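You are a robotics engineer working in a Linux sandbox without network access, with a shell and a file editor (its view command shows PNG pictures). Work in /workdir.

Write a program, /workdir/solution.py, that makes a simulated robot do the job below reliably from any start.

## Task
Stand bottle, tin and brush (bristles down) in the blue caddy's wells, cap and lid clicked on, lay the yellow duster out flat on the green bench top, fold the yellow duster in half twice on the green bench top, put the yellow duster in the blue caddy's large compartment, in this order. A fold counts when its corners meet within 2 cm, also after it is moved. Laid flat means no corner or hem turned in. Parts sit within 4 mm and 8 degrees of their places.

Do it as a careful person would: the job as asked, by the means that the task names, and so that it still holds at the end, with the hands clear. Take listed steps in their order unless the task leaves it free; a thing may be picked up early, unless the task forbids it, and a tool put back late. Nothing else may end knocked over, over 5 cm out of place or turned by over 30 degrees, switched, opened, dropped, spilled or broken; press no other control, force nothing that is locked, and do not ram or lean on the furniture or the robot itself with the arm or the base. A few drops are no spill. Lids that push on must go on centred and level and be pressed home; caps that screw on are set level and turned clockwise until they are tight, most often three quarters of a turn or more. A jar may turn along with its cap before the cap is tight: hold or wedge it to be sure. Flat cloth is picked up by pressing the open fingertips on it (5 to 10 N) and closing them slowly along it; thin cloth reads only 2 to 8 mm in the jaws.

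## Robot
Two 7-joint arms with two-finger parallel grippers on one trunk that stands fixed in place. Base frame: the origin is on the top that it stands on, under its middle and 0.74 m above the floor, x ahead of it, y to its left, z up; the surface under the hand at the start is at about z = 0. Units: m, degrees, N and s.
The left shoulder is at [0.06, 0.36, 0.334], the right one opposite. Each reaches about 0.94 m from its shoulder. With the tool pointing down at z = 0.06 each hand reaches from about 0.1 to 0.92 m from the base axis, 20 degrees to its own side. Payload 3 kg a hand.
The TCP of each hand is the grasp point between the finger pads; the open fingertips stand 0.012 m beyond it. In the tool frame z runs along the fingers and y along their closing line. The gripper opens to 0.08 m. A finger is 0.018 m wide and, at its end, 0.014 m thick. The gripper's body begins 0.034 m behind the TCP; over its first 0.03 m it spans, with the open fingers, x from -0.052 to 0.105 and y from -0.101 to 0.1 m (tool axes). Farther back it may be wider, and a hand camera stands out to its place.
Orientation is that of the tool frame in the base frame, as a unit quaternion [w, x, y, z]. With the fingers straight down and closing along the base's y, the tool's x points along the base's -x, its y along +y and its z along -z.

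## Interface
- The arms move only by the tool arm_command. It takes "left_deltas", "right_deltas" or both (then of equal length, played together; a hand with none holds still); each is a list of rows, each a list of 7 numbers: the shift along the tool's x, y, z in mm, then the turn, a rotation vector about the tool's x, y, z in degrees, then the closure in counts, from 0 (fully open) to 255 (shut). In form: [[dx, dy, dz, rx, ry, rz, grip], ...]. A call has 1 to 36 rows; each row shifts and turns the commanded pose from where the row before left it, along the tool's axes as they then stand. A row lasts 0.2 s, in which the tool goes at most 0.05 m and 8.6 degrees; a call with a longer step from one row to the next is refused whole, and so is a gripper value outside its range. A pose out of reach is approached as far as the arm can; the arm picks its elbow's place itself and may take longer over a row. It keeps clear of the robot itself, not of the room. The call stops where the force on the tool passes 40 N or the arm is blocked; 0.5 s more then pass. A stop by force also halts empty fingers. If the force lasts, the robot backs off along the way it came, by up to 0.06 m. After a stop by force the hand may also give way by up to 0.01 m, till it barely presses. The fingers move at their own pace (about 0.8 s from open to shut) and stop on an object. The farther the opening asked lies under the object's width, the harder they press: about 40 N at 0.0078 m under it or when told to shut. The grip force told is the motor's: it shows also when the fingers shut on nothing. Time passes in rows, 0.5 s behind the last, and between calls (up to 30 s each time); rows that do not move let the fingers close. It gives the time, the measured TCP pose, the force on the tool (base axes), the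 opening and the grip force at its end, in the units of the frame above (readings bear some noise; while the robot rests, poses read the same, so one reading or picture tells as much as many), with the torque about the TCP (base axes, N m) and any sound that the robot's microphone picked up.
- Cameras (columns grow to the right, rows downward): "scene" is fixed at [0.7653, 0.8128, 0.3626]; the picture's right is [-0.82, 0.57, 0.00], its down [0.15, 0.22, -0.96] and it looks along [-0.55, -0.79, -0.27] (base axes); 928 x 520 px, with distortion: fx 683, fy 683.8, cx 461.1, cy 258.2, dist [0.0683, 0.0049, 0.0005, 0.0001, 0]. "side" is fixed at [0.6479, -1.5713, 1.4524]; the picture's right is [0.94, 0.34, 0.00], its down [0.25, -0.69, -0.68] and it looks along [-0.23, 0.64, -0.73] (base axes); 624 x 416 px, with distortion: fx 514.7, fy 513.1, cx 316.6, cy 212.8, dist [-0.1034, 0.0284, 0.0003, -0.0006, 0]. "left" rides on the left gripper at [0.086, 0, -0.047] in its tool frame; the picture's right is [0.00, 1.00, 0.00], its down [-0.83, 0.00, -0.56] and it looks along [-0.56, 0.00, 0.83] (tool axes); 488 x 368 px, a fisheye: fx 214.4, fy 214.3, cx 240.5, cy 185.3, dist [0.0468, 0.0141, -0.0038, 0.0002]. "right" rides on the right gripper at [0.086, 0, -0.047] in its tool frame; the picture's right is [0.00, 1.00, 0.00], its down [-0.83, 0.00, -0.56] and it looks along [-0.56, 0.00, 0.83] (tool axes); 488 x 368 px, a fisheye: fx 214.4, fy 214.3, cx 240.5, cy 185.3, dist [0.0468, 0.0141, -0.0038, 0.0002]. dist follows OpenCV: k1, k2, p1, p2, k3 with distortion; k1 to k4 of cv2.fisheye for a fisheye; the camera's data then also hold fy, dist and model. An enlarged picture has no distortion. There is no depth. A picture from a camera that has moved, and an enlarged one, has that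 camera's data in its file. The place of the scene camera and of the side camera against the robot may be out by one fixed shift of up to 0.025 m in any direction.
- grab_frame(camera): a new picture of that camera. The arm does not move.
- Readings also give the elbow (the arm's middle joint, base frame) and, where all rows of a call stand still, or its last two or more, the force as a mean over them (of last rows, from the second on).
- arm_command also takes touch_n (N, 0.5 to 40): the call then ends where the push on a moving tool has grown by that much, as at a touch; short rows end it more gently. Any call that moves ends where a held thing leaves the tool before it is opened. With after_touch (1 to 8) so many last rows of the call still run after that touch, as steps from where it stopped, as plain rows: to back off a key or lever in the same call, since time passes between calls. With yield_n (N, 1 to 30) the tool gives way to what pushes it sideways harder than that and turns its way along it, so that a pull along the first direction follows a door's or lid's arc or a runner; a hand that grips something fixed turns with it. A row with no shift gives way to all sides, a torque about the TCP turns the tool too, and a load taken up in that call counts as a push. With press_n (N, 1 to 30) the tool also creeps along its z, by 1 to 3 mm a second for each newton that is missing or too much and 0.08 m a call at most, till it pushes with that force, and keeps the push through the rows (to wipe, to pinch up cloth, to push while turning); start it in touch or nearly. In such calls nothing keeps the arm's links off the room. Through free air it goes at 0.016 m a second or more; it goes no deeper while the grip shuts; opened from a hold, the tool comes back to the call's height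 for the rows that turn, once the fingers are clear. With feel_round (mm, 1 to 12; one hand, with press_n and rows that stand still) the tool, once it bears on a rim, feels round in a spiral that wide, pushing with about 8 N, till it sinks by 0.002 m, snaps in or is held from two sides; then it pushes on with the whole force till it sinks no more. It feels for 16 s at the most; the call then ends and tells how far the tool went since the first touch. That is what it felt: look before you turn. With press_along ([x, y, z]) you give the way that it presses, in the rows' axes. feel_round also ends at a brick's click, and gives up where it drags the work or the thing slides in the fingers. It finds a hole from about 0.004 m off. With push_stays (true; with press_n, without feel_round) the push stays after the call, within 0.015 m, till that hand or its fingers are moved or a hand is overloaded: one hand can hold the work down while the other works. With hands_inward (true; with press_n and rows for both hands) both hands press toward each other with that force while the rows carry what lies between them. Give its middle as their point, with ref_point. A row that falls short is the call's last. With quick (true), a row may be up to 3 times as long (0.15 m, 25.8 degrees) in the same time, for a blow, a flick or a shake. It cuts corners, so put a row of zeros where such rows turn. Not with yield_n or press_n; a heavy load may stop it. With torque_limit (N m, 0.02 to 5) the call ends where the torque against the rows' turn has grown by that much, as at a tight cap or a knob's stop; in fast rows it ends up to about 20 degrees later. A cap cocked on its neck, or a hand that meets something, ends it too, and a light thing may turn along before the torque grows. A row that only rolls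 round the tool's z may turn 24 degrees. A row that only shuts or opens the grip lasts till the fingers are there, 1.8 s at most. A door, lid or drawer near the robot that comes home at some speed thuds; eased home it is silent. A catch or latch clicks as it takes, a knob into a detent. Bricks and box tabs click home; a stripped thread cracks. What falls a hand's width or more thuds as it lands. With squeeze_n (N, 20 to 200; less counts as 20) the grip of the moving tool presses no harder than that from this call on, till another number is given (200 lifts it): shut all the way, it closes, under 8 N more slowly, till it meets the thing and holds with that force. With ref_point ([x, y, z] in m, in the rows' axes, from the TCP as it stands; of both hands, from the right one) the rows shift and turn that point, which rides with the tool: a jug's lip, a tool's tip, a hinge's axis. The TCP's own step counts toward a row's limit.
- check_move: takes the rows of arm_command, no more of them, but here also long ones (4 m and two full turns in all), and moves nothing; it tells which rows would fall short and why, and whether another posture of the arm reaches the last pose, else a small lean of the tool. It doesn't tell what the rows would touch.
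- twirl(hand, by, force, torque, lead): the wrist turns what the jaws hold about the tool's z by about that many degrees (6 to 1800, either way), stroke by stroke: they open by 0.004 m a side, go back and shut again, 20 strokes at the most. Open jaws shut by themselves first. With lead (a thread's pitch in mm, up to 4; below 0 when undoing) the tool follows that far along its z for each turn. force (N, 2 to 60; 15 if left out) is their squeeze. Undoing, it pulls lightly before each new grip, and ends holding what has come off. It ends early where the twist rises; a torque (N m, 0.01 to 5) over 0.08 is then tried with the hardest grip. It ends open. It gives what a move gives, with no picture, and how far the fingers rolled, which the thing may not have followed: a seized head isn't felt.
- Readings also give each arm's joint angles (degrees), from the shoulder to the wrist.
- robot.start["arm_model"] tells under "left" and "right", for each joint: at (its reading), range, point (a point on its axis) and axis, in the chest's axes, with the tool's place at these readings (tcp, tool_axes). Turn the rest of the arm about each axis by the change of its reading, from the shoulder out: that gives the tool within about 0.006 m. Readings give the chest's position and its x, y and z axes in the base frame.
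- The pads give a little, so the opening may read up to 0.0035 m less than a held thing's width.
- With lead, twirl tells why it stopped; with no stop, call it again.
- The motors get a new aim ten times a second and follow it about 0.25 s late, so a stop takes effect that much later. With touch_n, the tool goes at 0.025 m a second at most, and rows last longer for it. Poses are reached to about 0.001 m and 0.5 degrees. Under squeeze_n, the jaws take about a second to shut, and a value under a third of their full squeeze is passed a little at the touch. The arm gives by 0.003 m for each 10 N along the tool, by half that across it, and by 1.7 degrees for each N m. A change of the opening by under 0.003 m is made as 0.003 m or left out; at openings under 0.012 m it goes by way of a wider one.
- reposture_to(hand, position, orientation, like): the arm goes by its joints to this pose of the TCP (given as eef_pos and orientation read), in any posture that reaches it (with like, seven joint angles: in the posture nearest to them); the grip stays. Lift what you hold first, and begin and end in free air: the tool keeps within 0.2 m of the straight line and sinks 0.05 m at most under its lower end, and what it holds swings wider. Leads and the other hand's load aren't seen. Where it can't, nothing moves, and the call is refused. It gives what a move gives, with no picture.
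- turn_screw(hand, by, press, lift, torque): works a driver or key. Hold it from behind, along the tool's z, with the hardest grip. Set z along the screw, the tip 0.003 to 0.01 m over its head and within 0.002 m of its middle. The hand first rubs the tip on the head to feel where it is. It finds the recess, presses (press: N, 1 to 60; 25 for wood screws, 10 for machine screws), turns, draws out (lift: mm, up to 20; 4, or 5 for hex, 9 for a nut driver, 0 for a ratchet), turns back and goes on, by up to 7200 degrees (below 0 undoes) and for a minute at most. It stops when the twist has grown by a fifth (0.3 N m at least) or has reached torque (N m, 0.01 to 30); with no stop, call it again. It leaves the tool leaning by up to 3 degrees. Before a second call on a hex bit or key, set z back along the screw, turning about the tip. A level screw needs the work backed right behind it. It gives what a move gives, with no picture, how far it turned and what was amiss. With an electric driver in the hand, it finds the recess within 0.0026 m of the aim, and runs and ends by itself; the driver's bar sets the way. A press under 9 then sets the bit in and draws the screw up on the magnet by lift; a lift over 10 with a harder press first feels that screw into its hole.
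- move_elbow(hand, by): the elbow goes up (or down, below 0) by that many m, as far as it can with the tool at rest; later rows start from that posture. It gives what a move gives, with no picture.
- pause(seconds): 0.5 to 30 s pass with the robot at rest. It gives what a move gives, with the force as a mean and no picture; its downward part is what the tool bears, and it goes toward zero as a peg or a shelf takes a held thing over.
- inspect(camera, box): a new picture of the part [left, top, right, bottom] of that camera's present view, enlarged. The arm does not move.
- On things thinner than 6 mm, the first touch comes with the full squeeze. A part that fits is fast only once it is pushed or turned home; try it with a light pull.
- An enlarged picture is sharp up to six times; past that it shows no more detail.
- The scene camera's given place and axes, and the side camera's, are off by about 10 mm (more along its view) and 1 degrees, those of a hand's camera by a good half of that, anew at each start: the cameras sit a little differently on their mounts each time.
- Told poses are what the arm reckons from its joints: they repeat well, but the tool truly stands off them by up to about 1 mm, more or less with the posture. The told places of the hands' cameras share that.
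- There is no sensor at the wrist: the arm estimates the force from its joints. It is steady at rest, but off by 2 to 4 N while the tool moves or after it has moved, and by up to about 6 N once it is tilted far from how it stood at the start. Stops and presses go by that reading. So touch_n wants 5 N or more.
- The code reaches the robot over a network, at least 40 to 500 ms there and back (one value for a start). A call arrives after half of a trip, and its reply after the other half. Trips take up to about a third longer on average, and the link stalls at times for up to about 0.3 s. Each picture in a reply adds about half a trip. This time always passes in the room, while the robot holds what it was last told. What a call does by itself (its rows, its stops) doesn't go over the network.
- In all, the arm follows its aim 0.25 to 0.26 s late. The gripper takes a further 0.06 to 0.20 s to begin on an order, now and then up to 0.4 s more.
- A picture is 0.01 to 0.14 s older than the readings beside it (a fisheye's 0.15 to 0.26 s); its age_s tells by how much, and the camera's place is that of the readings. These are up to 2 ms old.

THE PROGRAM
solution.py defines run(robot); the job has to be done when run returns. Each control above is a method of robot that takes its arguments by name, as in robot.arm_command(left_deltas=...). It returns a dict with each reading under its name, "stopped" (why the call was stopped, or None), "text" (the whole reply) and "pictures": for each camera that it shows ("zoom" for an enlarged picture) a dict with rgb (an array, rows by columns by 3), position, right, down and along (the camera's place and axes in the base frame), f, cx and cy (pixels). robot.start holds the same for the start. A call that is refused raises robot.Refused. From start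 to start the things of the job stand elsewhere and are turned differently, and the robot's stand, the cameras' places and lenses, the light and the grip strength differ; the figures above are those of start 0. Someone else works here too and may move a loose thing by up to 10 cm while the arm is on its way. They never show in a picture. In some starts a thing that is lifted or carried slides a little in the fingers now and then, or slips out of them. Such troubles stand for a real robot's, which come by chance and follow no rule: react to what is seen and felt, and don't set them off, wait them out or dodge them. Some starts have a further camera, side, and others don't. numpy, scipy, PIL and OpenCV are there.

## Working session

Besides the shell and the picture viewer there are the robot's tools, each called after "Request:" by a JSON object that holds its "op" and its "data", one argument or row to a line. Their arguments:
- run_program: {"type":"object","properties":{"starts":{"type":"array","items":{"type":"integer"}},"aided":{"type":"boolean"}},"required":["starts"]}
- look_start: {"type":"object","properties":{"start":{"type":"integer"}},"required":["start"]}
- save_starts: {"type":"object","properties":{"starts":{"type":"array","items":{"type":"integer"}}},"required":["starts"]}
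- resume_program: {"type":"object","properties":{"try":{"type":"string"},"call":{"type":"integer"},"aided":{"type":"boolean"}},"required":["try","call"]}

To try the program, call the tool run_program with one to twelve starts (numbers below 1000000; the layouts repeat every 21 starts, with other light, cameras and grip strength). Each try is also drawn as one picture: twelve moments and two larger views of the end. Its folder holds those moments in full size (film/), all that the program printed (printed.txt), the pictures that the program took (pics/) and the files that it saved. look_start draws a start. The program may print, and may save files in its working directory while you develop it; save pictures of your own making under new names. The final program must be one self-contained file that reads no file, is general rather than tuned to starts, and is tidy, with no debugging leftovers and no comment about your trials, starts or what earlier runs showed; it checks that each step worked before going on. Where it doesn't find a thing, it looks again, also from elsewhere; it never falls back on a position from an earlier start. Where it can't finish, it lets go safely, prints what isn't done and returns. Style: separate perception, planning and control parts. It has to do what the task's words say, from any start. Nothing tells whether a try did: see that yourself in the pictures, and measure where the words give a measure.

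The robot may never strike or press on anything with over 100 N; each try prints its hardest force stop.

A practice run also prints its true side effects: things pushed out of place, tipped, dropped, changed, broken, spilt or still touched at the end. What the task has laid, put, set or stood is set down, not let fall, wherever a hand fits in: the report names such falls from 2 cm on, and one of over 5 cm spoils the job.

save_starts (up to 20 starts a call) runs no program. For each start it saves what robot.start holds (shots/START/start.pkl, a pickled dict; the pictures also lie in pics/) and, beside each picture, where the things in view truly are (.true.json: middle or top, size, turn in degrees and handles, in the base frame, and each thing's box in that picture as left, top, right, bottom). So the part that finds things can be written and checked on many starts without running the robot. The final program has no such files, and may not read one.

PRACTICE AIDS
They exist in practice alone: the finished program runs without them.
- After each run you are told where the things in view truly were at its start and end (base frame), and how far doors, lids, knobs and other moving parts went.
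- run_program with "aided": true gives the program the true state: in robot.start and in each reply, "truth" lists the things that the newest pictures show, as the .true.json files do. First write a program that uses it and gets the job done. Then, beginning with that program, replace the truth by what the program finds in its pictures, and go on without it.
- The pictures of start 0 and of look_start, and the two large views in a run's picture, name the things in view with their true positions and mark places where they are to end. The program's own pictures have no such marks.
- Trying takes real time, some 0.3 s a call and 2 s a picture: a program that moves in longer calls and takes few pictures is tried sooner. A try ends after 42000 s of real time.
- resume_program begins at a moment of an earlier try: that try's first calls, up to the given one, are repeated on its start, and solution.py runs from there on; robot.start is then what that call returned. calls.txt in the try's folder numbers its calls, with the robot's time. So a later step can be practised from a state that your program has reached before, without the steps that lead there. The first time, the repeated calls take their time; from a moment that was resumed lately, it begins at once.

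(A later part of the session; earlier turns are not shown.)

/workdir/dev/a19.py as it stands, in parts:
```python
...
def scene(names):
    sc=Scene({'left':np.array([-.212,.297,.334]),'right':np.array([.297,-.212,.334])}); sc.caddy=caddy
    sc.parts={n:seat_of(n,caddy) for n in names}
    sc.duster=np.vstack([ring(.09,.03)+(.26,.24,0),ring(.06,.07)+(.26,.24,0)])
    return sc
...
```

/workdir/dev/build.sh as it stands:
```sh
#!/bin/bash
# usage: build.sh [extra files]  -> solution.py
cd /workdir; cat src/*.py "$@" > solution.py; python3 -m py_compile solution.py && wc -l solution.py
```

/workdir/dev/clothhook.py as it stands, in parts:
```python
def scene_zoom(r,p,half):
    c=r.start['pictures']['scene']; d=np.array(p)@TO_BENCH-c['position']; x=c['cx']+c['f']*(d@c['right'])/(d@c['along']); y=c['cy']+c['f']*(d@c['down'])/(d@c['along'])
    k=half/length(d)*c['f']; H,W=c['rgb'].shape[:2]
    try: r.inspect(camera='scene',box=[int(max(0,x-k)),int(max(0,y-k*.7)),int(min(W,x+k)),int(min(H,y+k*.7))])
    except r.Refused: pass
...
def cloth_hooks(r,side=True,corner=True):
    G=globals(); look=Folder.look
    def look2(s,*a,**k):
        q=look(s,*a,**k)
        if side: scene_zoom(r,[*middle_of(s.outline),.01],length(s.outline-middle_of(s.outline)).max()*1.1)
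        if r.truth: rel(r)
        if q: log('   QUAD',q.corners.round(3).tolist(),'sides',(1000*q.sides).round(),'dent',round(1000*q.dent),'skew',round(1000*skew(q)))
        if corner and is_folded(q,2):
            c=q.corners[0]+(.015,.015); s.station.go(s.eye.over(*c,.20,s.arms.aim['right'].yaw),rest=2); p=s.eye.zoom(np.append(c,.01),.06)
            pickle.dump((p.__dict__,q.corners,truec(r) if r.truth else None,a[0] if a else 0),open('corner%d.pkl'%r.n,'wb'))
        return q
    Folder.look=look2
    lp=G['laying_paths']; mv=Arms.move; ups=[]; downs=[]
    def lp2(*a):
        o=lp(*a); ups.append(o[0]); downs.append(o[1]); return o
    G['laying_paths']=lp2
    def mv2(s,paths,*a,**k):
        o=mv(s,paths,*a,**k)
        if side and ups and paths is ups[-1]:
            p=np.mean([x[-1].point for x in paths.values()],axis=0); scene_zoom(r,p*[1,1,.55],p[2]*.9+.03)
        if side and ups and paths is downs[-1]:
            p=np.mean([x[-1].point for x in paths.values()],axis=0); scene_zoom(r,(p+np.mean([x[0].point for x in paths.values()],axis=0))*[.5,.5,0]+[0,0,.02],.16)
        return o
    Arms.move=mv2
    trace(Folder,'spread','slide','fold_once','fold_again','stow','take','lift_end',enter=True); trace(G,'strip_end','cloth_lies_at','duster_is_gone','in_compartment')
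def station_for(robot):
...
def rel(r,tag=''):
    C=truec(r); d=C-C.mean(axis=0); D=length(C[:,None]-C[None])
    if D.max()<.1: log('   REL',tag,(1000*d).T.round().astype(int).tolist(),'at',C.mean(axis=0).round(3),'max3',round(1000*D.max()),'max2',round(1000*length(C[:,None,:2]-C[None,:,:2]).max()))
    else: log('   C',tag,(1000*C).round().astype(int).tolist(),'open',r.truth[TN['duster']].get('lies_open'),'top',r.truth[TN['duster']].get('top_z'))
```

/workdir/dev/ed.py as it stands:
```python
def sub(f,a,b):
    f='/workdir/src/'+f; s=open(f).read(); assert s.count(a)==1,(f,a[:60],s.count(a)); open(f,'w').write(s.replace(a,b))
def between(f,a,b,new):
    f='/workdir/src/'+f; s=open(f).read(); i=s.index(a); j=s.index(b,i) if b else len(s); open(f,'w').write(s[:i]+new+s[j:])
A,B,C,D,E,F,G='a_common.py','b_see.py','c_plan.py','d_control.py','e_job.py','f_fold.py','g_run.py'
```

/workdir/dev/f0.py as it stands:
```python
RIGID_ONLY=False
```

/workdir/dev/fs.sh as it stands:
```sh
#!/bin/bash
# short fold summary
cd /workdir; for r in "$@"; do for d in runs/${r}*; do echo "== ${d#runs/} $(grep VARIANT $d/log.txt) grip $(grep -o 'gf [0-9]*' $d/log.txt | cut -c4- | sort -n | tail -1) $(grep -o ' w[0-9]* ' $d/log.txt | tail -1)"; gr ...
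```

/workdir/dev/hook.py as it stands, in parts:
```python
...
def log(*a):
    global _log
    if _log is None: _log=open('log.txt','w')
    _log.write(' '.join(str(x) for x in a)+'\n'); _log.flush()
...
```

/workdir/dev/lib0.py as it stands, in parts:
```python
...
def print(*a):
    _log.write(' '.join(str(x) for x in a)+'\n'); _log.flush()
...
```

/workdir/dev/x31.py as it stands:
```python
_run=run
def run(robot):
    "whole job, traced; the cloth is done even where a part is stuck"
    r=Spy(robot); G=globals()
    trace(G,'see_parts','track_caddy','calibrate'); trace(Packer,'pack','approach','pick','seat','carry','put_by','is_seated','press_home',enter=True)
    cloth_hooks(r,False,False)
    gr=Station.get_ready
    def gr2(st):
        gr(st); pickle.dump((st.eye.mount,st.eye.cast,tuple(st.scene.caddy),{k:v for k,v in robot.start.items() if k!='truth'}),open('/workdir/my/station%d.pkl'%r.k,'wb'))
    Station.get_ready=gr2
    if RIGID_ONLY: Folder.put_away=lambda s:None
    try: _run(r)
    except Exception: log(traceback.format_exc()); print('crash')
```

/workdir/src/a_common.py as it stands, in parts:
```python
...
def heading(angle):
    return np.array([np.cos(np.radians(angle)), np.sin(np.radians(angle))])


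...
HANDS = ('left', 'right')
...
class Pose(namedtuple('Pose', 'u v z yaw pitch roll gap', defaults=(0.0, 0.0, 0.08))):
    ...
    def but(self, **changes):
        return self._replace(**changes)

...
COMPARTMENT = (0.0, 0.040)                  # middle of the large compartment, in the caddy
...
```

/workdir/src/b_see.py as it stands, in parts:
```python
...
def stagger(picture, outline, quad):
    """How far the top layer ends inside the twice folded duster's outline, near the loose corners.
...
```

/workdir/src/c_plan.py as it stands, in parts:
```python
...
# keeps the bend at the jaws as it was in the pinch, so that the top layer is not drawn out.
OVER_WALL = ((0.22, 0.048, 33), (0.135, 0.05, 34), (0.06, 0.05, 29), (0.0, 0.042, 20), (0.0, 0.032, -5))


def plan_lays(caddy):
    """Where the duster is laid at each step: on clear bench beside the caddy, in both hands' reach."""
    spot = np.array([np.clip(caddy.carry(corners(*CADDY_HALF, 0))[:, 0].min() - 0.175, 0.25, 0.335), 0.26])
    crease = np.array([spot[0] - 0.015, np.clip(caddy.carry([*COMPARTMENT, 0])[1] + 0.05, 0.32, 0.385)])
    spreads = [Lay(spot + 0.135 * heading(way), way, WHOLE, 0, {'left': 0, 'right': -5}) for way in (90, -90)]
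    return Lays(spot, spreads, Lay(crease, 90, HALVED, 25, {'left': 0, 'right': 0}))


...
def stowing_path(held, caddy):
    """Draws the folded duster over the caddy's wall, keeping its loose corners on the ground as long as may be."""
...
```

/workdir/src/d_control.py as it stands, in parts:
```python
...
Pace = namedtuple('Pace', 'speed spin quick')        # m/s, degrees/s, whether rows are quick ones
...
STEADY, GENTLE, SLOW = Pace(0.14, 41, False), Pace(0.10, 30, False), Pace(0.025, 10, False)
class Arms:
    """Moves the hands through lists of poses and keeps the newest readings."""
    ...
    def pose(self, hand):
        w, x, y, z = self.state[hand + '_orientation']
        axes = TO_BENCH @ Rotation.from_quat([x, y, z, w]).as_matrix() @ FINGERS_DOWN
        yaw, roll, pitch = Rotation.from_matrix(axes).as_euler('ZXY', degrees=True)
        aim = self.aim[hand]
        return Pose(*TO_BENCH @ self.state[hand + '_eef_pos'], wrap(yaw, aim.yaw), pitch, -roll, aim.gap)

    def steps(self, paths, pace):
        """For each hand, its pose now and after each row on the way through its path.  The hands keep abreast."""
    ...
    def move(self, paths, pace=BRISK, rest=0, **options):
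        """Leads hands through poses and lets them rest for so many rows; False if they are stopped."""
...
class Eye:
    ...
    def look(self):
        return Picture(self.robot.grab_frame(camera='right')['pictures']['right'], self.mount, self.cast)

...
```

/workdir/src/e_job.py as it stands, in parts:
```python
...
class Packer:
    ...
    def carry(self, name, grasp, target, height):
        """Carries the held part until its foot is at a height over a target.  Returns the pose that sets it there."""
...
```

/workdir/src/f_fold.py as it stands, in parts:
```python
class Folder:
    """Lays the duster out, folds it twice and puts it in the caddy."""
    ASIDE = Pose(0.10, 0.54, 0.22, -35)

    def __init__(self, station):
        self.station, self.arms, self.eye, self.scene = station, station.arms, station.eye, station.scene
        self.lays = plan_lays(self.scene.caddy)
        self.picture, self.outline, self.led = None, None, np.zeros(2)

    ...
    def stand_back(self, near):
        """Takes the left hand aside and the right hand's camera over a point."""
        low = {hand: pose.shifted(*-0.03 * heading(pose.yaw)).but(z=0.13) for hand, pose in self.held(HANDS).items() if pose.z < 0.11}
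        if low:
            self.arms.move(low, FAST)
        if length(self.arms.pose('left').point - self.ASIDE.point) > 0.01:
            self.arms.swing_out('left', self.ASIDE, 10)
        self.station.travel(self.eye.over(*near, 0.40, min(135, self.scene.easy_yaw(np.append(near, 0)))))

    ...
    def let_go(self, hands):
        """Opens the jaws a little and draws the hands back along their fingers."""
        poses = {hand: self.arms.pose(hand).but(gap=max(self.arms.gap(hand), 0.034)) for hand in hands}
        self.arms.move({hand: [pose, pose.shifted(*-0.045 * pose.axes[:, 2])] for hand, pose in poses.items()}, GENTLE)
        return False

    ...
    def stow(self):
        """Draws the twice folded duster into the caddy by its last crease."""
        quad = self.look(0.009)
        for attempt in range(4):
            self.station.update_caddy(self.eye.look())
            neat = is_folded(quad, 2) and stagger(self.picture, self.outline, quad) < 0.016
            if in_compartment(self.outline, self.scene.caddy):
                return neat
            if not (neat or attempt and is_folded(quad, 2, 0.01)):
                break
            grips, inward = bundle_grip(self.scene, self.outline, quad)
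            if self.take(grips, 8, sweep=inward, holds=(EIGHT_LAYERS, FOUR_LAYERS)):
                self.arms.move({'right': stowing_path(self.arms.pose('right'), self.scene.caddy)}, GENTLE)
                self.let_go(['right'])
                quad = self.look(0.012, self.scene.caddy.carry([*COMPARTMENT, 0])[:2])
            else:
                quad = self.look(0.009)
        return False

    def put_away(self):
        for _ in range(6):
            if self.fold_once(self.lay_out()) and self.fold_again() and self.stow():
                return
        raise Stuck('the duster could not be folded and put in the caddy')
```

```bash
cd /workdir; for s in 46 47; do sed -n '/>> stow/,$p' runs/097_start$s/log.txt | cut -c1-200 | grep -v "inspect\|grab_" | sed -n '4,19p'; done; sed -n '/>> stow/,$p' runs/097_start48/log.txt | cut -c1-200 | grep "QUAD\|STOP\|#.* r \|in_comp"; cat dev/x72.py | head -30
```

```text
  #85 t182.2 w1095 swing l [0.0997 0.5397 0.2197] [-35.    0.    0.2] F [0. 1. 0.] gap 0.0 gf 25 q [  2 -16   6 155   2  42 -75]
  #86 t183.4 w1099 r [0.1874 0.1847 0.1601] [93.1  4.9 -0.2] F [ 0. -1. -1.] gap 0.0 gf 22 q [ 46  -3  15 151   3  37  10]
  #87 t185.7 w1105 r [0.2761 0.3142 0.3266] [132.3  20.3   0.1] F [-1. -0. -0.] gap 0.08 gf 0 q [ 41   7  11 109 -13  81 -31]
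   REL  [[2, -2, -2, 2], [4, 1, -3, -1], [6, 6, -5, -6]] at [0.177 0.196 0.007] max3 14 max2 8
   QUAD [[0.173, 0.196], [0.322, 0.2], [0.316, 0.345], [0.173, 0.344]] sides [149. 145. 143. 148.] dent 4 skew -2
  #90 t189.8 w1118 r [0.1431 0.2595 0.1262] [132.1  20.1   0.1] F [-0.  1.  0.] gap 0.08 gf 0 q [ 52  20  14 124 -14  57 -12]
   = in_compartment [] False
>> take (., {right:(0.3066, 0.3101, 0.0210, 92.5067, 0, -2.7000, 0.0380)}, 8)
  #93 t193.5 w1129 swing r [0.3085 0.2705 0.1402] [92.7  0.1 -2.7] F [-2. -1.  0.] gap 0.08 gf 0 q [ 37   8   6 141   4  31  -8]
  #94 t195.4 w1135 r [0.3067 0.3096 0.0601] [92.6 -0.1 -2.8] F [-2.  1.  0.] gap 0.0378 gf 0 q [ 38  25   6 132   1  23  -6]
   = duster_is_gone [] False
  #96 t197.6 w1144 r [0.3066 0.3101 0.0207] [92.2 -0.1 -2.8] F [-1. -0.  1.] gap 0.0378 gf 0 q [ 38  31   5 130   1  19  -5]
  #97 t200.5 w1182 r [0.2962 0.3113 0.0151] [92.1 -0.3 -2.6] F [ 1. -1.  8.] gap 0.0152 gf 4 q [ 40  32   5 130   0  18  -4]
      T duster [[0.181, 0.202, 0.013], [0.176, 0.199, 0.013], [0.177, 0.194, 0.002], [0.18, 0.197, 0.001]] open 0.25 0.02
  #98 t202.2 w1207 r [0.2932 0.3109 0.0152] [92.  -0.1 -2.5] F [-0.  0.  6.] gap 0.0117 gf 13 q [ 40  32   5 130   0  18  -3]
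      T duster [[0.181, 0.201, 0.013], [0.176, 0.197, 0.013], [0.177, 0.192, 0.002], [0.18, 0.195, 0.001]] open 0.24 0.02
  #92 t153.9 w1085 swing l [0.0998 0.5399 0.2204] [-35.2   0.   -0. ] F [-2. -0. -2.] gap 0.0 gf 25 q [  2 -16   6 155   2  42 -75]
  #93 t154.7 w1087 r [0.1819 0.185  0.16  ] [90.4  4.1 -0.1] F [-0.  0. -0.] gap 0.0 gf 27 q [ 46  -3  15 151   4  36  13]
  #94 t156.4 w1092 r [0.2758 0.3164 0.3256] [132.2  20.    0. ] F [-0.  1. -2.] gap 0.0795 gf 0 q [ 41   7  11 109 -13  81 -31]
   REL  [[2, -4, -1, 4], [2, -2, 1, -1], [7, 2, -4, -5]] at [0.173 0.196 0.006] max3 13 max2 8
   QUAD [[0.17, 0.195], [0.318, 0.195], [0.315, 0.342], [0.172, 0.34]] sides [149. 147. 144. 145.] dent 3 skew 1
  #97 t159.4 w1102 r [0.1416 0.2583 0.1269] [132.7  20.   -0.1] F [ 1. -0. -1.] gap 0.0795 gf 0 q [ 39  21  27 124 -20  58  -8]
   = in_compartment [] False
>> take (., {right:(0.3055, 0.3081, 0.0210, 91.1934, 0, -2.7000, 0.0380)}, 8)
  #100 t161.2 w1111 swing r [0.3075 0.2681 0.1404] [91.   0.1 -2.8] F [-0.  0. -1.] gap 0.0795 gf 0 q [ 35   8   8 141   3  31  -6]
  #101 t162.6 w1114 r [0.3041 0.3083 0.0596] [91.5  0.1 -2.8] F [ 1. -1. -2.] gap 0.0384 gf 0 q [ 36  25   7 132   0  23  -3]
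   = duster_is_gone [] False
  #103 t163.6 w1121 r [0.3059 0.3082 0.021 ] [91.1 -0.1 -2.7] F [-0.  1.  1.] gap 0.0384 gf 0 q [ 37  31   6 131  -1  19  -3]
  #104 t166.0 w1156 r [0.2955 0.3099 0.0147] [91.2 -0.5 -2.4] F [ 4. -1.  9.] gap 0.0168 gf 5 q [ 38  32   6 130  -2  18  -1]
      T duster [[0.177, 0.2, 0.013], [0.172, 0.196, 0.008], [0.175, 0.199, 0.002], [0.18, 0.197, 0.001]] open 0.25 0.019
  #105 t167.3 w1174 r [0.2932 0.3096 0.0151] [91.1 -0.4 -2.4] F [2. 1. 7.] gap 0.0123 gf 13 q [ 39  32   6 130  -2  18  -1]
      T duster [[0.177, 0.198, 0.013], [0.173, 0.194, 0.009], [0.175, 0.196, 0.002], [0.18, 0.195, 0.001]] open 0.25 0.02
  #72 t143.6 w948 r [0.1839 0.1863 0.1296] [95.8  4.5  0.1] F [-0.  1. -1.] gap 0.0 gf 18 q [ 60   2   1 151   1  32   9]
  #74 t148.1 w961 r [0.1837 0.1867 0.1603] [95.8  4.5  0.1] F [ 0.  1. -1.] gap 0.0 gf 18 q [ 60  -3   1 150   1  37   9]
  #75 t149.9 w965 r [0.2756 0.3151 0.326 ] [132.5  20.1  -0.4] F [-0.  1. -2.] gap 0.0799 gf 0 q [ 54   7  -3 109 -11  81 -33]
   QUAD [[0.172, 0.191], [0.317, 0.203], [0.306, 0.346], [0.165, 0.344]] sides [146. 144. 141. 153.] dent 5 skew -1
  #78 t153.2 w976 r [0.144  0.2534 0.1255] [132.4  20.1   0.1] F [ 1.  1. -1.] gap 0.0799 gf 0 q [ 64  18   1 125 -10  56 -15]
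   = in_compartment [] False
  #81 t155.8 w987 swing r [0.3023 0.2717 0.1399] [94.4  0.  -2.7] F [-0.  1. -0.] gap 0.0799 gf 0 q [ 50   9  -6 140   7  31 -11]
  #82 t157.5 w992 r [0.2985 0.3106 0.0602] [94.3 -0.2 -2.7] F [ 0. -1.  1.] gap 0.0383 gf 0 q [ 48  25  -3 132  10  24 -13]
  #84 t159.1 w999 r [0.2988 0.3116 0.0211] [94.4  0.2 -2.9] F [-0.  0.  1.] gap 0.0383 gf 0 q [ 47  31  -2 130  11  20 -14]
  #85 t161.7 w1031 r [0.2886 0.3123 0.0153] [94.1 -0.1 -2.6] F [4. 2. 8.] gap 0.0132 gf 0 q [ 48  32  -2 130  11  19 -13]
  #86 t163.2 w1057 r [0.2866 0.3118 0.0151] [94.2 -0.1 -2.9] F [2. 1. 5.] gap 0.0106 gf 0 q [ 48  32  -2 130  11  19 -13]
  #87 t164.7 w1079 r [0.2838 0.3112 0.0153] [94.4  0.  -2.7] F [ 3. -1.  4.] gap 0.0053 gf 9 q [ 49  32  -2 130  11  19 -12]
  #88 t166.8 w1115 r [0.3621 0.307  0.0342] [94.   0.6 24.9] F [-1.  0. -0.] gap 0.0033 gf 27 q [ 80  36 -36 131 -14  20  14]
     STOP stopped in row 7 (right hand): the held thing left the tool; the commanded pose is now the measured 
  #89 t168.8 w1137 r [0.343  0.3057 0.0752] [94.   0.6 24.9] F [ 1. -0. -1.] gap 0.0343 gf 0 q [ 85  30 -39 133 -16  25  15]
  #90 t169.8 w1140 r [0.3454 0.2764 0.1294] [94.1  0.4 24.8] F [-0. -1. -2.] gap 0.0343 gf 0 q [ 92  17 -48 139 -25  30  19]
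  #91 t170.8 w1142 r [0.3457 0.2767 0.1604] [94.   0.7 24.8] F [-0. -0. -2.] gap 0.0343 gf 0 q [ 94  12 -50 139 -28  36  20]
  #92 t172.9 w1149 r [0.6056 0.3429 0.3264] [101.7  19.8  -0.1] F [-0.  1.  2.] gap 0.0795 gf 0 q [ 53  33 -44  81   8  88 -48]
  #94 t175.4 w1157 r [0.2908 0.3183 0.325 ] [130.8  20.2   0.1] F [ 1.  1. -1.] gap 0.0795 gf 0 q [ 83   8 -34 109  -8  80 -36]
   QUAD [[0.258, 0.197], [0.403, 0.206], [0.397, 0.345], [0.256, 0.34]] sides [146. 139. 141. 143.] dent 9 skew 3
  #97 t178.4 w1166 r [0.2319 0.2611 0.1272] [130.8  20.2  -0.1] F [-2.  0. -0.] gap 0.0795 gf 0 q [ 86  18 -30 129  -1  53 -29]
   = in_compartment [] False
  #100 t182.3 w1178 swing r [0.3904 0.2706 0.1399] [92.5 -0.1 -2.8] F [1. 1. 0.] gap 0.0795 gf 0 q [ 24  10   9 139   2  32 -16]
  #101 t184.0 w1183 r [0.3881 0.31   0.0602] [92.5  0.1 -2.7] F [2. 1. 0.] gap 0.0376 gf 0 q [ 27  26   7 130  -2  25 -13]
  #103 t185.7 w1190 r [0.3877 0.3109 0.021 ] [92.5  0.1 -2.7] F [1. 1. 0.] gap 0.0376 gf 0 q [ 27  32   7 128  -2  21 -12]
  #104 t188.3 w1216 r [0.377  0.3116 0.0149] [92.6 -0.1 -2.6] F [ 3. -0.  9.] gap 0.0139 gf 1 q [ 29  32   6 128  -3  20 -11]
  #105 t189.8 w1234 r [0.3754 0.3109 0.0151] [92.5 -0.2 -2.8] F [ 1. -0.  6.] gap 0.0092 gf 0 q [ 28  32   7 129  -2  20 -11]
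  #106 t191.3 w1251 r [0.3728 0.3107 0.0156] [92.4 -0.2 -2.7] F [-0. -0.  4.] gap 0.0046 gf 4 q [ 29  32   7 129  -3  20 -10]
  #107 t197.3 w1338 r [0.6812 0.3031 0.0301] [92.5  5.2 -4.9] F [-0. -1.  1.] gap 0.0043 gf 3 q [  6  45   3  98  -2  45 -38]
  #108 t199.3 w1361 r [0.6846 0.306  0.075 ] [92.4  5.2 -4.9] F [-0. -0.  0.] gap 0.0343 gf 0 q [  5  40   3  98  -2  49 -38]
  #109 t200.3 w1364 r [0.6861 0.2758 0.1291] [92.5  5.1 -4.7] F [-1. -1. -0.] gap 0.0343 gf 0 q [  4  31   3 104  -2  52 -40]
  #110 t201.2 w1367 r [0.6861 0.2764 0.1607] [92.4  5.2 -4.9] F [ 1.  2. -1.] gap 0.0343 gf 0 q [  4  28   3 104  -2  55 -40]
  #111 t203.1 w1371 r [0.6061 0.3439 0.3263] [102.   20.1  -0.2] F [-1.  0.  2.] gap 0.0799 gf 0 q [ 16  27   5  80 -14  90 -34]
   QUAD [[0.567, 0.199], [0.712, 0.208], [0.708, 0.345], [0.567, 0.343]] sides [146. 138. 141. 144.] dent 7 skew 5
  #114 t206.1 w1382 r [0.5695 0.2765 0.1262] [101.9  19.9   0.2] F [-1.  2. -0.] gap 0.0799 gf 0 q [ 15  26   5 112 -17  59 -27]
   = in_compartment [] True
_run=run
def run(robot):
    "parts only; some are first turned upside down, by telling the program that they are"
    r=Spy(robot); G=globals(); fake={}
    def over(name,p):
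        if name not in fake or p is None: return p
        return Place(*2*middle_of_part(name,p)-p.point,p.yaw,p.tilt,p.roll+180)
    sp,fa,rw=G['see_parts'],G['fit_askew'],G['right_way_round']
    G['see_parts']=lambda *a:{n:over(n,p) for n,p in sp(*a).items()}
    def fa2(views,name,near,known):
        o=fa(views,name,near,known)
        pickle.dump(([p.__dict__ for p in views],name,near,[(n,tuple(p)) for n,p in known],r.truth.get(TN[name])),open('study%d.pkl'%r.n,'wb'))
        if o: log('   ASKEW',name,middle_of_part(name,o).round(4),'tilt',round(angle_between(o.up,UP)),'true',r.at(name).round(4),r.truth[TN[name]]['tilt'])
        return over(name,o)
    G['fit_askew']=fa2
    se=Station.sight_end
    def se2(s,name):
        se(s,name); log('   END',name,round(angle_between(s.scene.parts[name].up,UP)),round(bearing(s.scene.parts[name].up)),'true',r.truth[TN[name]]['tilt'])
        s.scene.parts[name]=over(name,s.scene.parts[name])
    Station.sight_end=se2
    pb=Packer.put_by
    def pb2(s,name,grasp):
        o=pb(s,name,grasp); s.eye.look()
        if name in fake:
            fake[name]+=1
            if r.truth[TN[name]]['tilt']>150 or fake[name]>=3: del fake[name]; log('   FAKE OFF',name,r.truth[TN[name]]['tilt'])
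        return o
    Packer.put_by=pb2
    trace(G,'see_parts','fit_askew'); trace(Packer,'pack','approach','pick','seat','carry','put_by','is_seated','press_home',enter=True); trace(Station,'study',enter=True)
    gr=Station.get_ready
```

```bash
cd /workdir; cat > dev/x60.py <<'EOF'
PROFILE=None
exec(open('/workdir/my/var.py').read())
def run(robot):
    try:
        r,st=station_for(robot); cloth_hooks(r,False,False)
        if PROFILE: globals()['OVER_WALL']=PROFILE
        f=Folder(st); a=f.arms; a.aim['right']=a.aim['right'].but(gap=.009)
        path=stowing_path(a.pose('right'),f.scene.caddy); steps=a.steps({'right':path},GENTLE)['right'][1:]
        cuts=[min(range(len(steps)),key=lambda i:abs(steps[i].u-u)+(0.001*i))+1 for u in (.50,.56,.60,.64)]+[len(steps)]
        for i,j in zip([0]+cuts,cuts):
            a.move({'right':steps[i:j]},Pace(.2,41,False)); scene_zoom(r,[.53,.28,.03],.12)
        f.let_go(['right']); f.look(0.012, f.scene.caddy.carry([*COMPARTMENT, 0])[:2])
    except Exception: log(traceback.format_exc()); print('crash')
EOF
echo "" > my/var.py; bash dev/build.sh dev/hook.py dev/clothhook.py dev/x60.py; cat runs/09[3-7]*/log.txt | grep -oE "gap 0.00(8[5-9]?|9[0-9]?|3[0-9]?|4[0-4]?) gf [0-9]+" | sort | uniq -c | awk '{printf "%s/%s:%s ",$3,$5,$1}'; cat dev/mont.py
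```

```text
1956 solution.py
0.003/1:1 0.003/10:3 0.003/13:2 0.003/20:1 0.003/24:18 0.003/29:1 0.003/30:3 0.003/4:4 0.003/8:2 0.0031/13:1 0.0031/4:1 0.0031/6:1 0.0032/0:1 0.0032/1:1 0.0032/14:1 0.0032/18:2 0.0032/43:1 0.0032/8:1 0.0033/27:1 0.0034/0:1 0.0034/10:1 0.0034/13:1 0.0034/24:1 0.0035/1:1 0.0035/2:1 0.0035/4:1 0.0035/5:3 0.0035/8:1 0.0037/2:3 0.0037/4:1 0.0037/5:1 0.0038/3:4 0.0038/6:1 0.0038/8:1 0.0039/28:5 0.0039/3:6 0.0039/4:2 0.0039/5:1 0.004/4:1 0.004/5:3 0.0041/2:1 0.0041/3:1 0.0041/4:1 0.0042/24:1 0.0042/28:4 0.0042/5:1 0.0042/6:3 0.0042/9:1 0.0043/3:2 0.0043/4:5 0.0044/0:1 0.0044/20:1 0.008/19:1 0.008/21:1 0.0086/11:2 0.0086/12:1 0.0086/17:1 0.0086/18:2 0.0086/20:1 0.0086/21:4 0.0087/22:1 0.0088/12:1 0.009/21:1 0.0091/19:1 0.0092/0:1 0.0092/15:2 0.0092/16:5 0.0095/0:2 0.0095/1:1 0.0095/16:3 0.0099/24:2 0.0099/25:1 import sys,cv2,numpy as np
def mont(files,out,h=480,cols=3,label=True):
    ims=[]
    for f in files:
        im=cv2.imread(f) if isinstance(f,str) else f
        im=cv2.resize(im,(int(im.shape[1]*h/im.shape[0]),h),interpolation=cv2.INTER_AREA if im.shape[0]>h else cv2.INTER_CUBIC)
        if label and isinstance(f,str): cv2.putText(im,f.split('/')[-1][:-4],(3,14),0,0.5,(0,0,255),1)
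        ims.append(im)
    rows=[np.hstack(ims[i:i+cols]) for i in range(0,len(ims),cols)]
    W=max(r.shape[1] for r in rows)
    cv2.imwrite(out,np.vstack([np.pad(r,((0,0),(0,W-r.shape[1]),(0,0))) for r in rows]))
if __name__=='__main__':
    mont(sys.argv[4:],sys.argv[1],int(sys.argv[2]),int(sys.argv[3]))
```

Request:
{"op": "resume_program", "data": {
  "try": "097_start47",
  "call": 105,
  "aided": true
}}

```text
start 47: the program ran to its end; ended at 181 s after 16 calls; force stops 1, the hardest at 40 N; side effects: none; picture: runs/098_start47/film.png
truly, at the start (base frame, m): spray bottle middle [0.027, 0.168, 0.051], turned 130.0 degrees; polish tin middle [0.115, 0.195, 0.025], turned 130.0 degrees; grille brush middle [0.227, 0.289, 0.025], turned 130.0 degrees; teal cap middle [0.08, 0.12, 0.02], turned 130.0 degrees; red lid middle [0.176, 0.246, 0.014], turned 130.0 degrees; yellow duster middle [0.354, -0.015, 0.019], its own corners [[0.332, -0.123, 0.001], [0.287, -0.022, 0.001], [0.302, -0.011, 0.013], [0.46, -0.025, 0.001]], 25% lying open; green bench top top [0.248, -0.177, 0.0], turned 135.0 degrees; blue caddy's large compartment top [0.636, -0.24, 0.004], turned 135.0 degrees; blue caddy middle [0.608, -0.269, 0.013], turned 135.0 degrees; care kit board middle [0.138, 0.215, 0.004], turned 130.0 degrees
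truly, at the end (base frame, m): spray bottle middle [0.027, 0.168, 0.051], turned 130.0 degrees; polish tin middle [0.115, 0.195, 0.025], turned 130.0 degrees; grille brush middle [0.227, 0.289, 0.025], turned 130.0 degrees; teal cap middle [0.08, 0.12, 0.02], turned 130.0 degrees; red lid middle [0.176, 0.246, 0.014], turned 130.0 degrees; yellow duster middle [0.639, -0.247, 0.008], its own corners [[0.548, -0.221, 0.016], [0.543, -0.217, 0.014], [0.542, -0.218, 0.007], [0.543, -0.222, 0.006]], 26% lying open; green bench top top [0.248, -0.177, 0.0], turned 135.0 degrees; blue caddy's large compartment top [0.636, -0.24, 0.004], turned 135.0 degrees; blue caddy middle [0.608, -0.269, 0.013], turned 135.0 degrees; care kit board middle [0.138, 0.215, 0.004], turned 130.0 degrees
```

```bash
cd /workdir; cut -c1-170 runs/098_start47/log.txt | grep -v inspect | head -20; ls runs/098_start47/pics/*zoom*.png | tail -7; python3 dev/mont.py my/m.png 330 3 $(ls runs/098_start47/pics/*zoom*.png | tail -6 | head -5); sed -n '/#105 /,/#107/p' runs/097_start47/log.txt | cut -c1-170
```

```text
      T bottle [-0.0997  0.1379  0.051 ] yaw 130.0 tilt 0
      T cap [-0.0283  0.1414  0.02  ] yaw 130.0 tilt 0
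      T tin [-0.0566  0.2192  0.025 ] yaw 130.0 tilt 0
      T lid [-0.0495  0.2984  0.014 ] yaw 130.0 tilt 0
      T brush [-0.0438  0.3649  0.025 ] yaw 130.0 tilt 0
      T caddy [0.6201 0.2397 0.013 ] yaw 135.0 tilt 0
      T duster [[0.177, 0.198, 0.013], [0.173, 0.194, 0.009], [0.175, 0.196, 0.002], [0.18, 0.195, 0.001]] open 0.25 0.02
  #1 t170.7 w904 r [0.4959 0.2999 0.0445] [91.4  5.3 33.2] F [-0. -0. -0.] gap 0.0117 gf 12 q [ 64  37 -34 126 -33  25  21]
      T duster [[0.363, 0.232, 0.013], [0.356, 0.231, 0.009], [0.359, 0.23, 0.003], [0.363, 0.227, 0.002]] open 0.23 0.049
  #3 t172.1 w924 r [0.567  0.3017 0.0502] [90.5  4.7 32.6] F [-1. -0.  0.] gap 0.0117 gf 12 q [ 56  39 -34 122 -33  23  15]
      T duster [[0.433, 0.233, 0.012], [0.426, 0.231, 0.006], [0.429, 0.231, 0.002], [0.433, 0.228, 0.001]] open 0.23 0.055
  #5 t173.2 w938 r [0.6037 0.3021 0.0498] [91.7  5.6 30.5] F [-2.  0. -1.] gap 0.0117 gf 12 q [ 48  39 -31 119 -31  22   8]
      T duster [[0.48, 0.231, 0.03], [0.475, 0.231, 0.021], [0.479, 0.228, 0.012], [0.482, 0.227, 0.011]] open 0.21 0.054
      T duster [[0.48, 0.231, 0.033], [0.474, 0.23, 0.025], [0.478, 0.228, 0.016], [0.48, 0.227, 0.015]] open 0.21 0.055
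  #7 t174.2 w953 r [0.6377 0.3024 0.0485] [90.7  4.6 26.6] F [-1.  1. -1.] gap 0.0117 gf 12 q [ 40  40 -26 116 -27  22   0]
      T duster [[0.519, 0.231, 0.037], [0.514, 0.23, 0.038], [0.514, 0.227, 0.032], [0.514, 0.226, 0.026]] open 0.22 0.053
  #9 t176.5 w979 r [0.6836 0.3027 0.0314] [90.9  5.2 -4.8] F [-1.  1.  2.] gap 0.0117 gf 12 q [  6  45   2  97  -1  45 -38]
      T duster [[0.542, 0.232, 0.017], [0.536, 0.231, 0.014], [0.537, 0.229, 0.007], [0.54, 0.226, 0.006]] open 0.24 0.034
  #11 t178.2 w994 r [0.6873 0.3069 0.0764] [91.   5.  -5.1] F [-0. -1. -1.] gap 0.0339 gf 0 q [  6  40   3  97  -1  50 -38]
      T duster [[0.544, 0.231, 0.016], [0.537, 0.231, 0.014], [0.537, 0.229, 0.007], [0.541, 0.227, 0.006]] open 0.26 0.019
runs/098_start47/pics/132_zoom.png
runs/098_start47/pics/134_zoom.png
runs/098_start47/pics/136_zoom.png
runs/098_start47/pics/138_zoom.png
runs/098_start47/pics/140_zoom.png
runs/098_start47/pics/147_zoom.png
  #105 t167.3 w1174 r [0.2932 0.3096 0.0151] [91.1 -0.4 -2.4] F [2. 1. 7.] gap 0.0123 gf 13 q [ 39  32   6 130  -2  18  -1]
      T duster [[0.177, 0.198, 0.013], [0.173, 0.194, 0.009], [0.175, 0.196, 0.002], [0.18, 0.195, 0.001]] open 0.25 0.02
<< take  True
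  #106 t173.8 w1266 r [0.6815 0.3012 0.0271] [91.2  5.2 -5.1] F [1. 1. 0.] gap 0.0117 gf 12 q [  6  45   3  98  -2  45 -38]
      T caddy [0.7106 0.2157 0.013 ] yaw 120.0 tilt 0
      T duster [[0.547, 0.225, 0.009], [0.541, 0.224, 0.005], [0.542, 0.224, 0.003], [0.547, 0.222, 0.002]] open 0.22 0.034
  #107 t175.4 w1283 r [0.6853 0.3041 0.0718] [91.2  5.3 -5. ] F [-1.  3. -3.] gap 0.0339 gf 0 q [  5  41   3  98  -2  49 -38]
```

View /workdir/my/m.png

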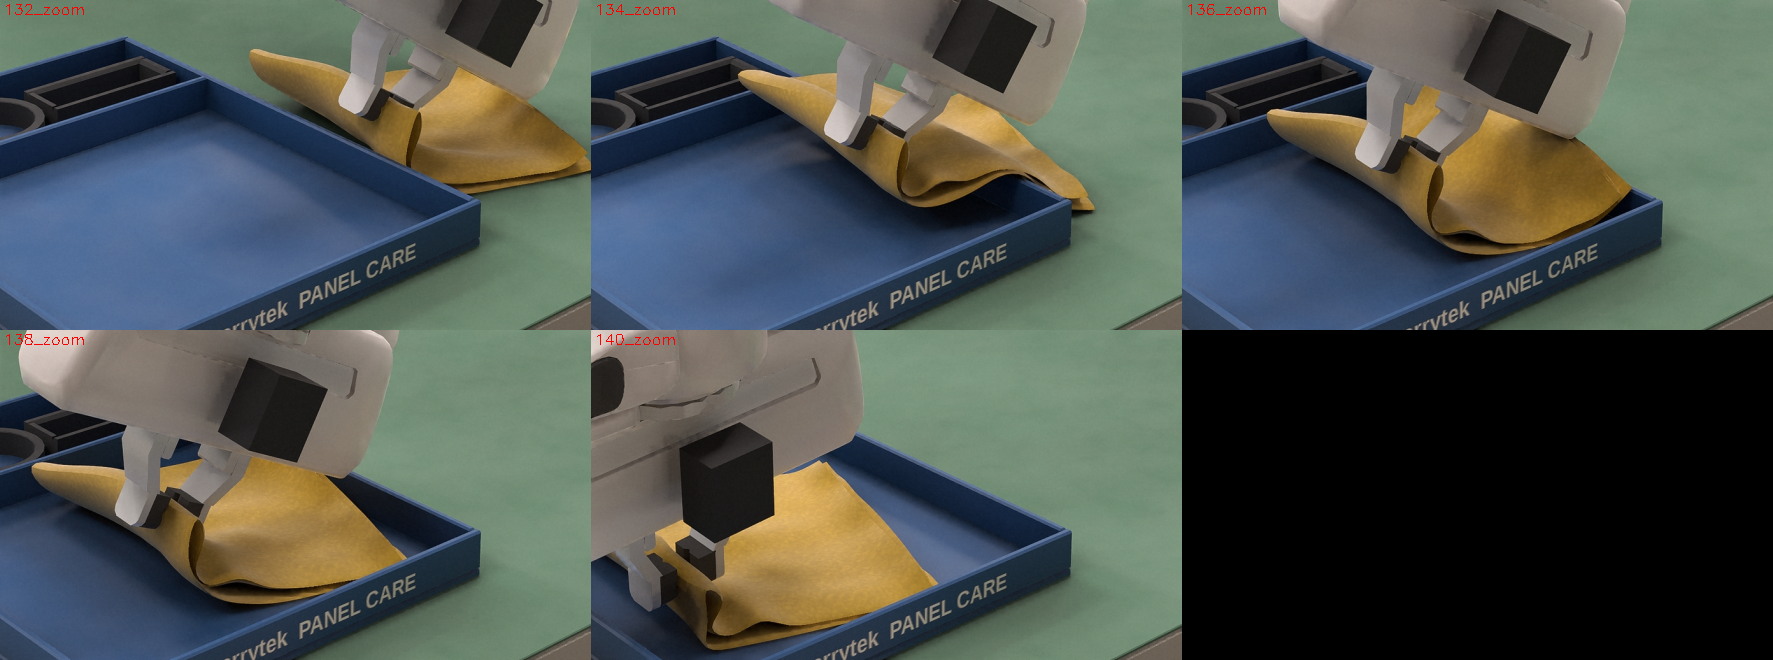

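```bash
cd /workdir; cat > dev/x60.py <<'EOF'
PROFILE=None
exec(open('/workdir/my/var.py').read())
def run(robot):
    try:
        r,st=station_for(robot); cloth_hooks(r,False,False)
        if PROFILE: globals()['OVER_WALL']=PROFILE
        f=Folder(st); a=f.arms; a.aim['right']=a.aim['right'].but(gap=.009)
        a.move({'right':stowing_path(a.pose('right'),f.scene.caddy)},GENTLE)
        f.let_go(['right']); rel(r)
    except Exception: log(traceback.format_exc()); print('crash')
EOF
echo "PROFILE=((.25,.05,30),(.19,.066,33),(.11,.064,29),(.05,.054,22),(0,.042,16),(0,.032,-5))" > my/var.py; bash dev/build.sh dev/hook.py dev/clothhook.py dev/x60.py
```

```text
1953 solution.py
```

Request:
{"op": "resume_program", "data": {
  "try": "097_start47",
  "call": 105,
  "aided": true
}}

```text
start 47: the program ran to its end; ended at 176 s after 2 calls; force stops 0; side effects: none; picture: runs/099_start47/film.png
truly, at the start (base frame, m): spray bottle middle [0.027, 0.168, 0.051], turned 130.0 degrees; polish tin middle [0.115, 0.195, 0.025], turned 130.0 degrees; grille brush middle [0.227, 0.289, 0.025], turned 130.0 degrees; teal cap middle [0.08, 0.12, 0.02], turned 130.0 degrees; red lid middle [0.176, 0.246, 0.014], turned 130.0 degrees; yellow duster middle [0.354, -0.015, 0.019], its own corners [[0.332, -0.123, 0.001], [0.287, -0.022, 0.001], [0.302, -0.011, 0.013], [0.46, -0.025, 0.001]], 25% lying open; green bench top top [0.248, -0.177, 0.0], turned 135.0 degrees; blue caddy's large compartment top [0.636, -0.24, 0.004], turned 135.0 degrees; blue caddy middle [0.608, -0.269, 0.013], turned 135.0 degrees; care kit board middle [0.138, 0.215, 0.004], turned 130.0 degrees
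truly, at the end (base frame, m): spray bottle middle [0.027, 0.168, 0.051], turned 130.0 degrees; polish tin middle [0.115, 0.195, 0.025], turned 130.0 degrees; grille brush middle [0.227, 0.289, 0.025], turned 130.0 degrees; teal cap middle [0.08, 0.12, 0.02], turned 130.0 degrees; red lid middle [0.176, 0.246, 0.014], turned 130.0 degrees; yellow duster middle [0.634, -0.246, 0.008], its own corners [[0.543, -0.22, 0.017], [0.538, -0.216, 0.014], [0.538, -0.217, 0.007], [0.539, -0.221, 0.006]], 27% lying open; green bench top top [0.248, -0.177, 0.0], turned 135.0 degrees; blue caddy's large compartment top [0.636, -0.24, 0.004], turned 135.0 degrees; blue caddy middle [0.608, -0.269, 0.013], turned 135.0 degrees; care kit board middle [0.138, 0.215, 0.004], turned 130.0 degrees; panel kit board middle [0.405, -0.238, -0.186], turned 135.0 degrees
```

```bash
cd /workdir; grep -E "REL|caddy|STOP|Error" runs/099*/log.txt; sed -n '/>> fold_once/,/<< fold_once/p' runs/097_start41/log.txt | cut -c1-190
```

```text
      T caddy [0.6201 0.2397 0.013 ] yaw 135.0 tilt 0
   REL  [[4, -3, -2, 1], [1, 1, 0, -2], [6, 3, -4, -5]] at [0.536 0.227 0.011] max3 12 max2 6
>> fold_once (., ([[0.1885 0.0922] [0.4811 0.1013] [0.473  0.3899] [0.1827 0.3842]], [0.2927 0.2886 0.2903 0.292 ], 0.0062))
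>> take (., {right:(0.4560, 0.2451, 0.0160, 181.4528, 0, 0.0000, 0.0370), left:(0.2066, 0.2387, 0.0167, 1.4528, 5, 0.0000, 0.0370)})
  #53 t97.5 w522 swing r [0.4958 0.2455 0.1402] [-178.7   -0.     0.1] F [-1. -0.  1.] gap 0.0796 gf 0 q [  16   10    6  138   -2   32 -114]
  #54 t100.3 w529 swing l [0.1668 0.2374 0.1405] [ 1.4  4.9 -0. ] F [ 0. -0.  0.] gap 0.0 gf 19 q [ 44  -4  10 156   3  33   8]
  #55 t102.6 w536 l [0.2063 0.2392 0.0593] [ 1.4  4.9 -0. ] F [ 2. -1.  0.] gap 0.037 gf 0 q [ 46  15   6 148  -2  22  10]
  #55 t102.6 w536 r [0.4579 0.2456 0.0591] [-178.3   -0.     0.1] F [-0. -1.  1.] gap 0.0368 gf 0 q [  22   21    4  139   -4   20 -109]
  #56 grab_frame
   = duster_is_gone [] False
  #57 t105.0 w550 l [0.2063 0.2382 0.0166] [ 1.4  5.1 -0.1] F [ 0. -0.  1.] gap 0.037 gf 0 q [ 47  23   4 146  -4  16  12]
  #57 t105.0 w550 r [0.455  0.2448 0.0161] [-178.8    0.    -0.4] F [ 0. -1.  1.] gap 0.0368 gf 0 q [  23   28    2  138   -5   15 -106]
  #58 t107.9 w581 l [0.2069 0.2389 0.0147] [ 1.5  5.  -0.2] F [1. 0. 4.] gap 0.014 gf 1 q [ 48  24   4 146  -4  16  12]
  #58 t107.9 w581 r [0.4551 0.2455 0.014 ] [-178.7    0.2    0.2] F [-0. -1.  6.] gap 0.0143 gf 1 q [  23   28    2  138   -5   14 -106]
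      T duster [[0.479, 0.383, 0.001], [0.483, 0.112, 0.001], [0.186, 0.104, 0.001], [0.182, 0.377, 0.001]] open 0.92 0.019
  #59 t109.3 w598 l [0.2069 0.239  0.0148] [ 1.5  5.1 -0.2] F [1. 1. 6.] gap 0.0032 gf 8 q [ 48  24   4 146  -4  16  12]
  #59 t109.3 w598 r [0.4541 0.2458 0.0141] [-178.7   -0.2    0.2] F [ 0. -1.  6.] gap 0.003 gf 4 q [  22   28    3  138   -5   14 -107]
      T duster [[0.478, 0.375, 0.001], [0.479, 0.115, 0.001], [0.182, 0.117, 0.001], [0.182, 0.371, 0.001]] open 0.88 0.02
<< take  True
  #60 t113.0 w644 l [0.1933 0.0851 0.1684] [ 0.1  0.1 25.2] F [ 1. -2.  1.] gap 0.0025 gf 5 q [ 54   0  16 148  50  30 -18]
  #60 t113.0 w644 r [0.4451 0.0845 0.1693] [-179.8    0.2  -25.3] F [-1.  0.  2.] gap 0.0028 gf 4 q [  17   -7    6  152  -10   59 -105]
      T duster [[0.481, 0.085, 0.031], [0.465, 0.066, 0.028], [0.168, 0.075, 0.03], [0.187, 0.076, 0.016]] open 0.12 0.172
  #61 t117.7 w705 l [0.1948 0.3303 0.027 ] [-0.1  0.1 25.1] F [ 0. -1.  2.] gap 0.0025 gf 5 q [ 36  21   1 144  55  30 -60]
  #61 t117.7 w705 r [0.4457 0.3294 0.0265] [179.7   0.1 -25. ] F [-0. -2.  2.] gap 0.0028 gf 4 q [ 25  42   7 101 -12  61 -96]
      T duster [[0.48, 0.197, 0.004], [0.464, 0.191, 0.003], [0.165, 0.202, 0.001], [0.185, 0.19, 0.012]] open 0.5 0.03
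  #62 t119.7 w724 l [0.1944 0.349  0.0678] [-0.  0. 25.] F [-0.  0.  1.] gap 0.0336 gf 0 q [ 36  14  -3 146  48  35 -55]
  #62 t119.7 w724 r [0.4459 0.3485 0.068 ] [179.7   0.2 -25. ] F [-1. -1.  2.] gap 0.0338 gf 0 q [ 25  40   8  98 -11  67 -96]
      T duster [[0.481, 0.198, 0.004], [0.463, 0.192, 0.003], [0.165, 0.202, 0.001], [0.185, 0.19, 0.012]] open 0.51 0.02
<< fold_once  True
```

```bash
cd /workdir
cat > dev/e100.py <<'EOF'
from ed import *
between(C,"OVER_WALL = ","\n\n\ndef plan_lays","OVER_WALL = ((0.25, 0.05, 30), (0.19, 0.066, 33), (0.11, 0.064, 29), (0.05, 0.054, 22), (0.0, 0.042, 16), (0.0, 0.032, -5))")
sub(F,"heading(pose.yaw)).but(z=0.13) for","heading(pose.yaw)).but(z=0.16) for")
sub(F,"stagger(self.picture, self.outline, quad) < 0.016","stagger(self.picture, self.outline, quad) < (0.021 if attempt else 0.016)")
EOF
cd dev; python3 e100.py; cd ..; cat >> dev/clothhook.py <<'EOF'
def pinch_pics(r):
    fo,ga,cl=Folder.fold_once,Arms.gather,Arms.clamp; on=[]
    def shot():
        for c in HANDS: r.inspect(camera=c,box=[150,170,330,305])
    def fo2(s,q):
        on.append(1); o=fo(s,q); on.clear(); return o
    def ga2(s,*a):
        if on: shot()
        return ga(s,*a)
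    def cl2(s,*a):
        o=cl(s,*a)
        if on: shot()
        return o
    Folder.fold_once,Arms.gather,Arms.clamp=fo2,ga2,cl2
EOF
sed -i "s/'in_compartment')/'in_compartment','stagger')/" dev/clothhook.py; sed -i 's/    cloth_hooks(r,False,False)/    cloth_hooks(r,False,False); pinch_pics(r)/' dev/x31.py
sed -i 's/for _ in range(6):/for _ in range(CYCLES):/' src/f_fold.py; sed -i 's/^class Folder:/CYCLES = 3\n\n\nclass Folder:/' src/f_fold.py
sed -i 's/|PAIRS|/|PAIRS|= stagger|/' dev/fs.sh
bash dev/build.sh dev/hook.py dev/clothhook.py dev/f0.py dev/x31.py; cat dev/rs.sh
```

```text
1974 solution.py
#!/bin/bash
# rigid summary
cd /workdir; for r in "$@"; do for d in runs/${r}*; do echo == $d $(tail -3 $d/calls.txt | head -1 | cut -c1-40); grep -E "^>> (pack|put_by|press_home)|^<< (pack|seat|pick|approach|is_seated|carry|press_home).*(False)$|^<< (approach|carry) +None|STUCK|STOP|heard|REFUSED|Error|tilt ([1-9][0-9])|fall short" $d/log.txt | grep -v "changed by as much" | sed -e 's/(\., //; s/, (.*//' | cut -c1-100 | tr '\n' '|' ; echo; head -3 $d/printed.txt | cut -c1-200; done; done
```

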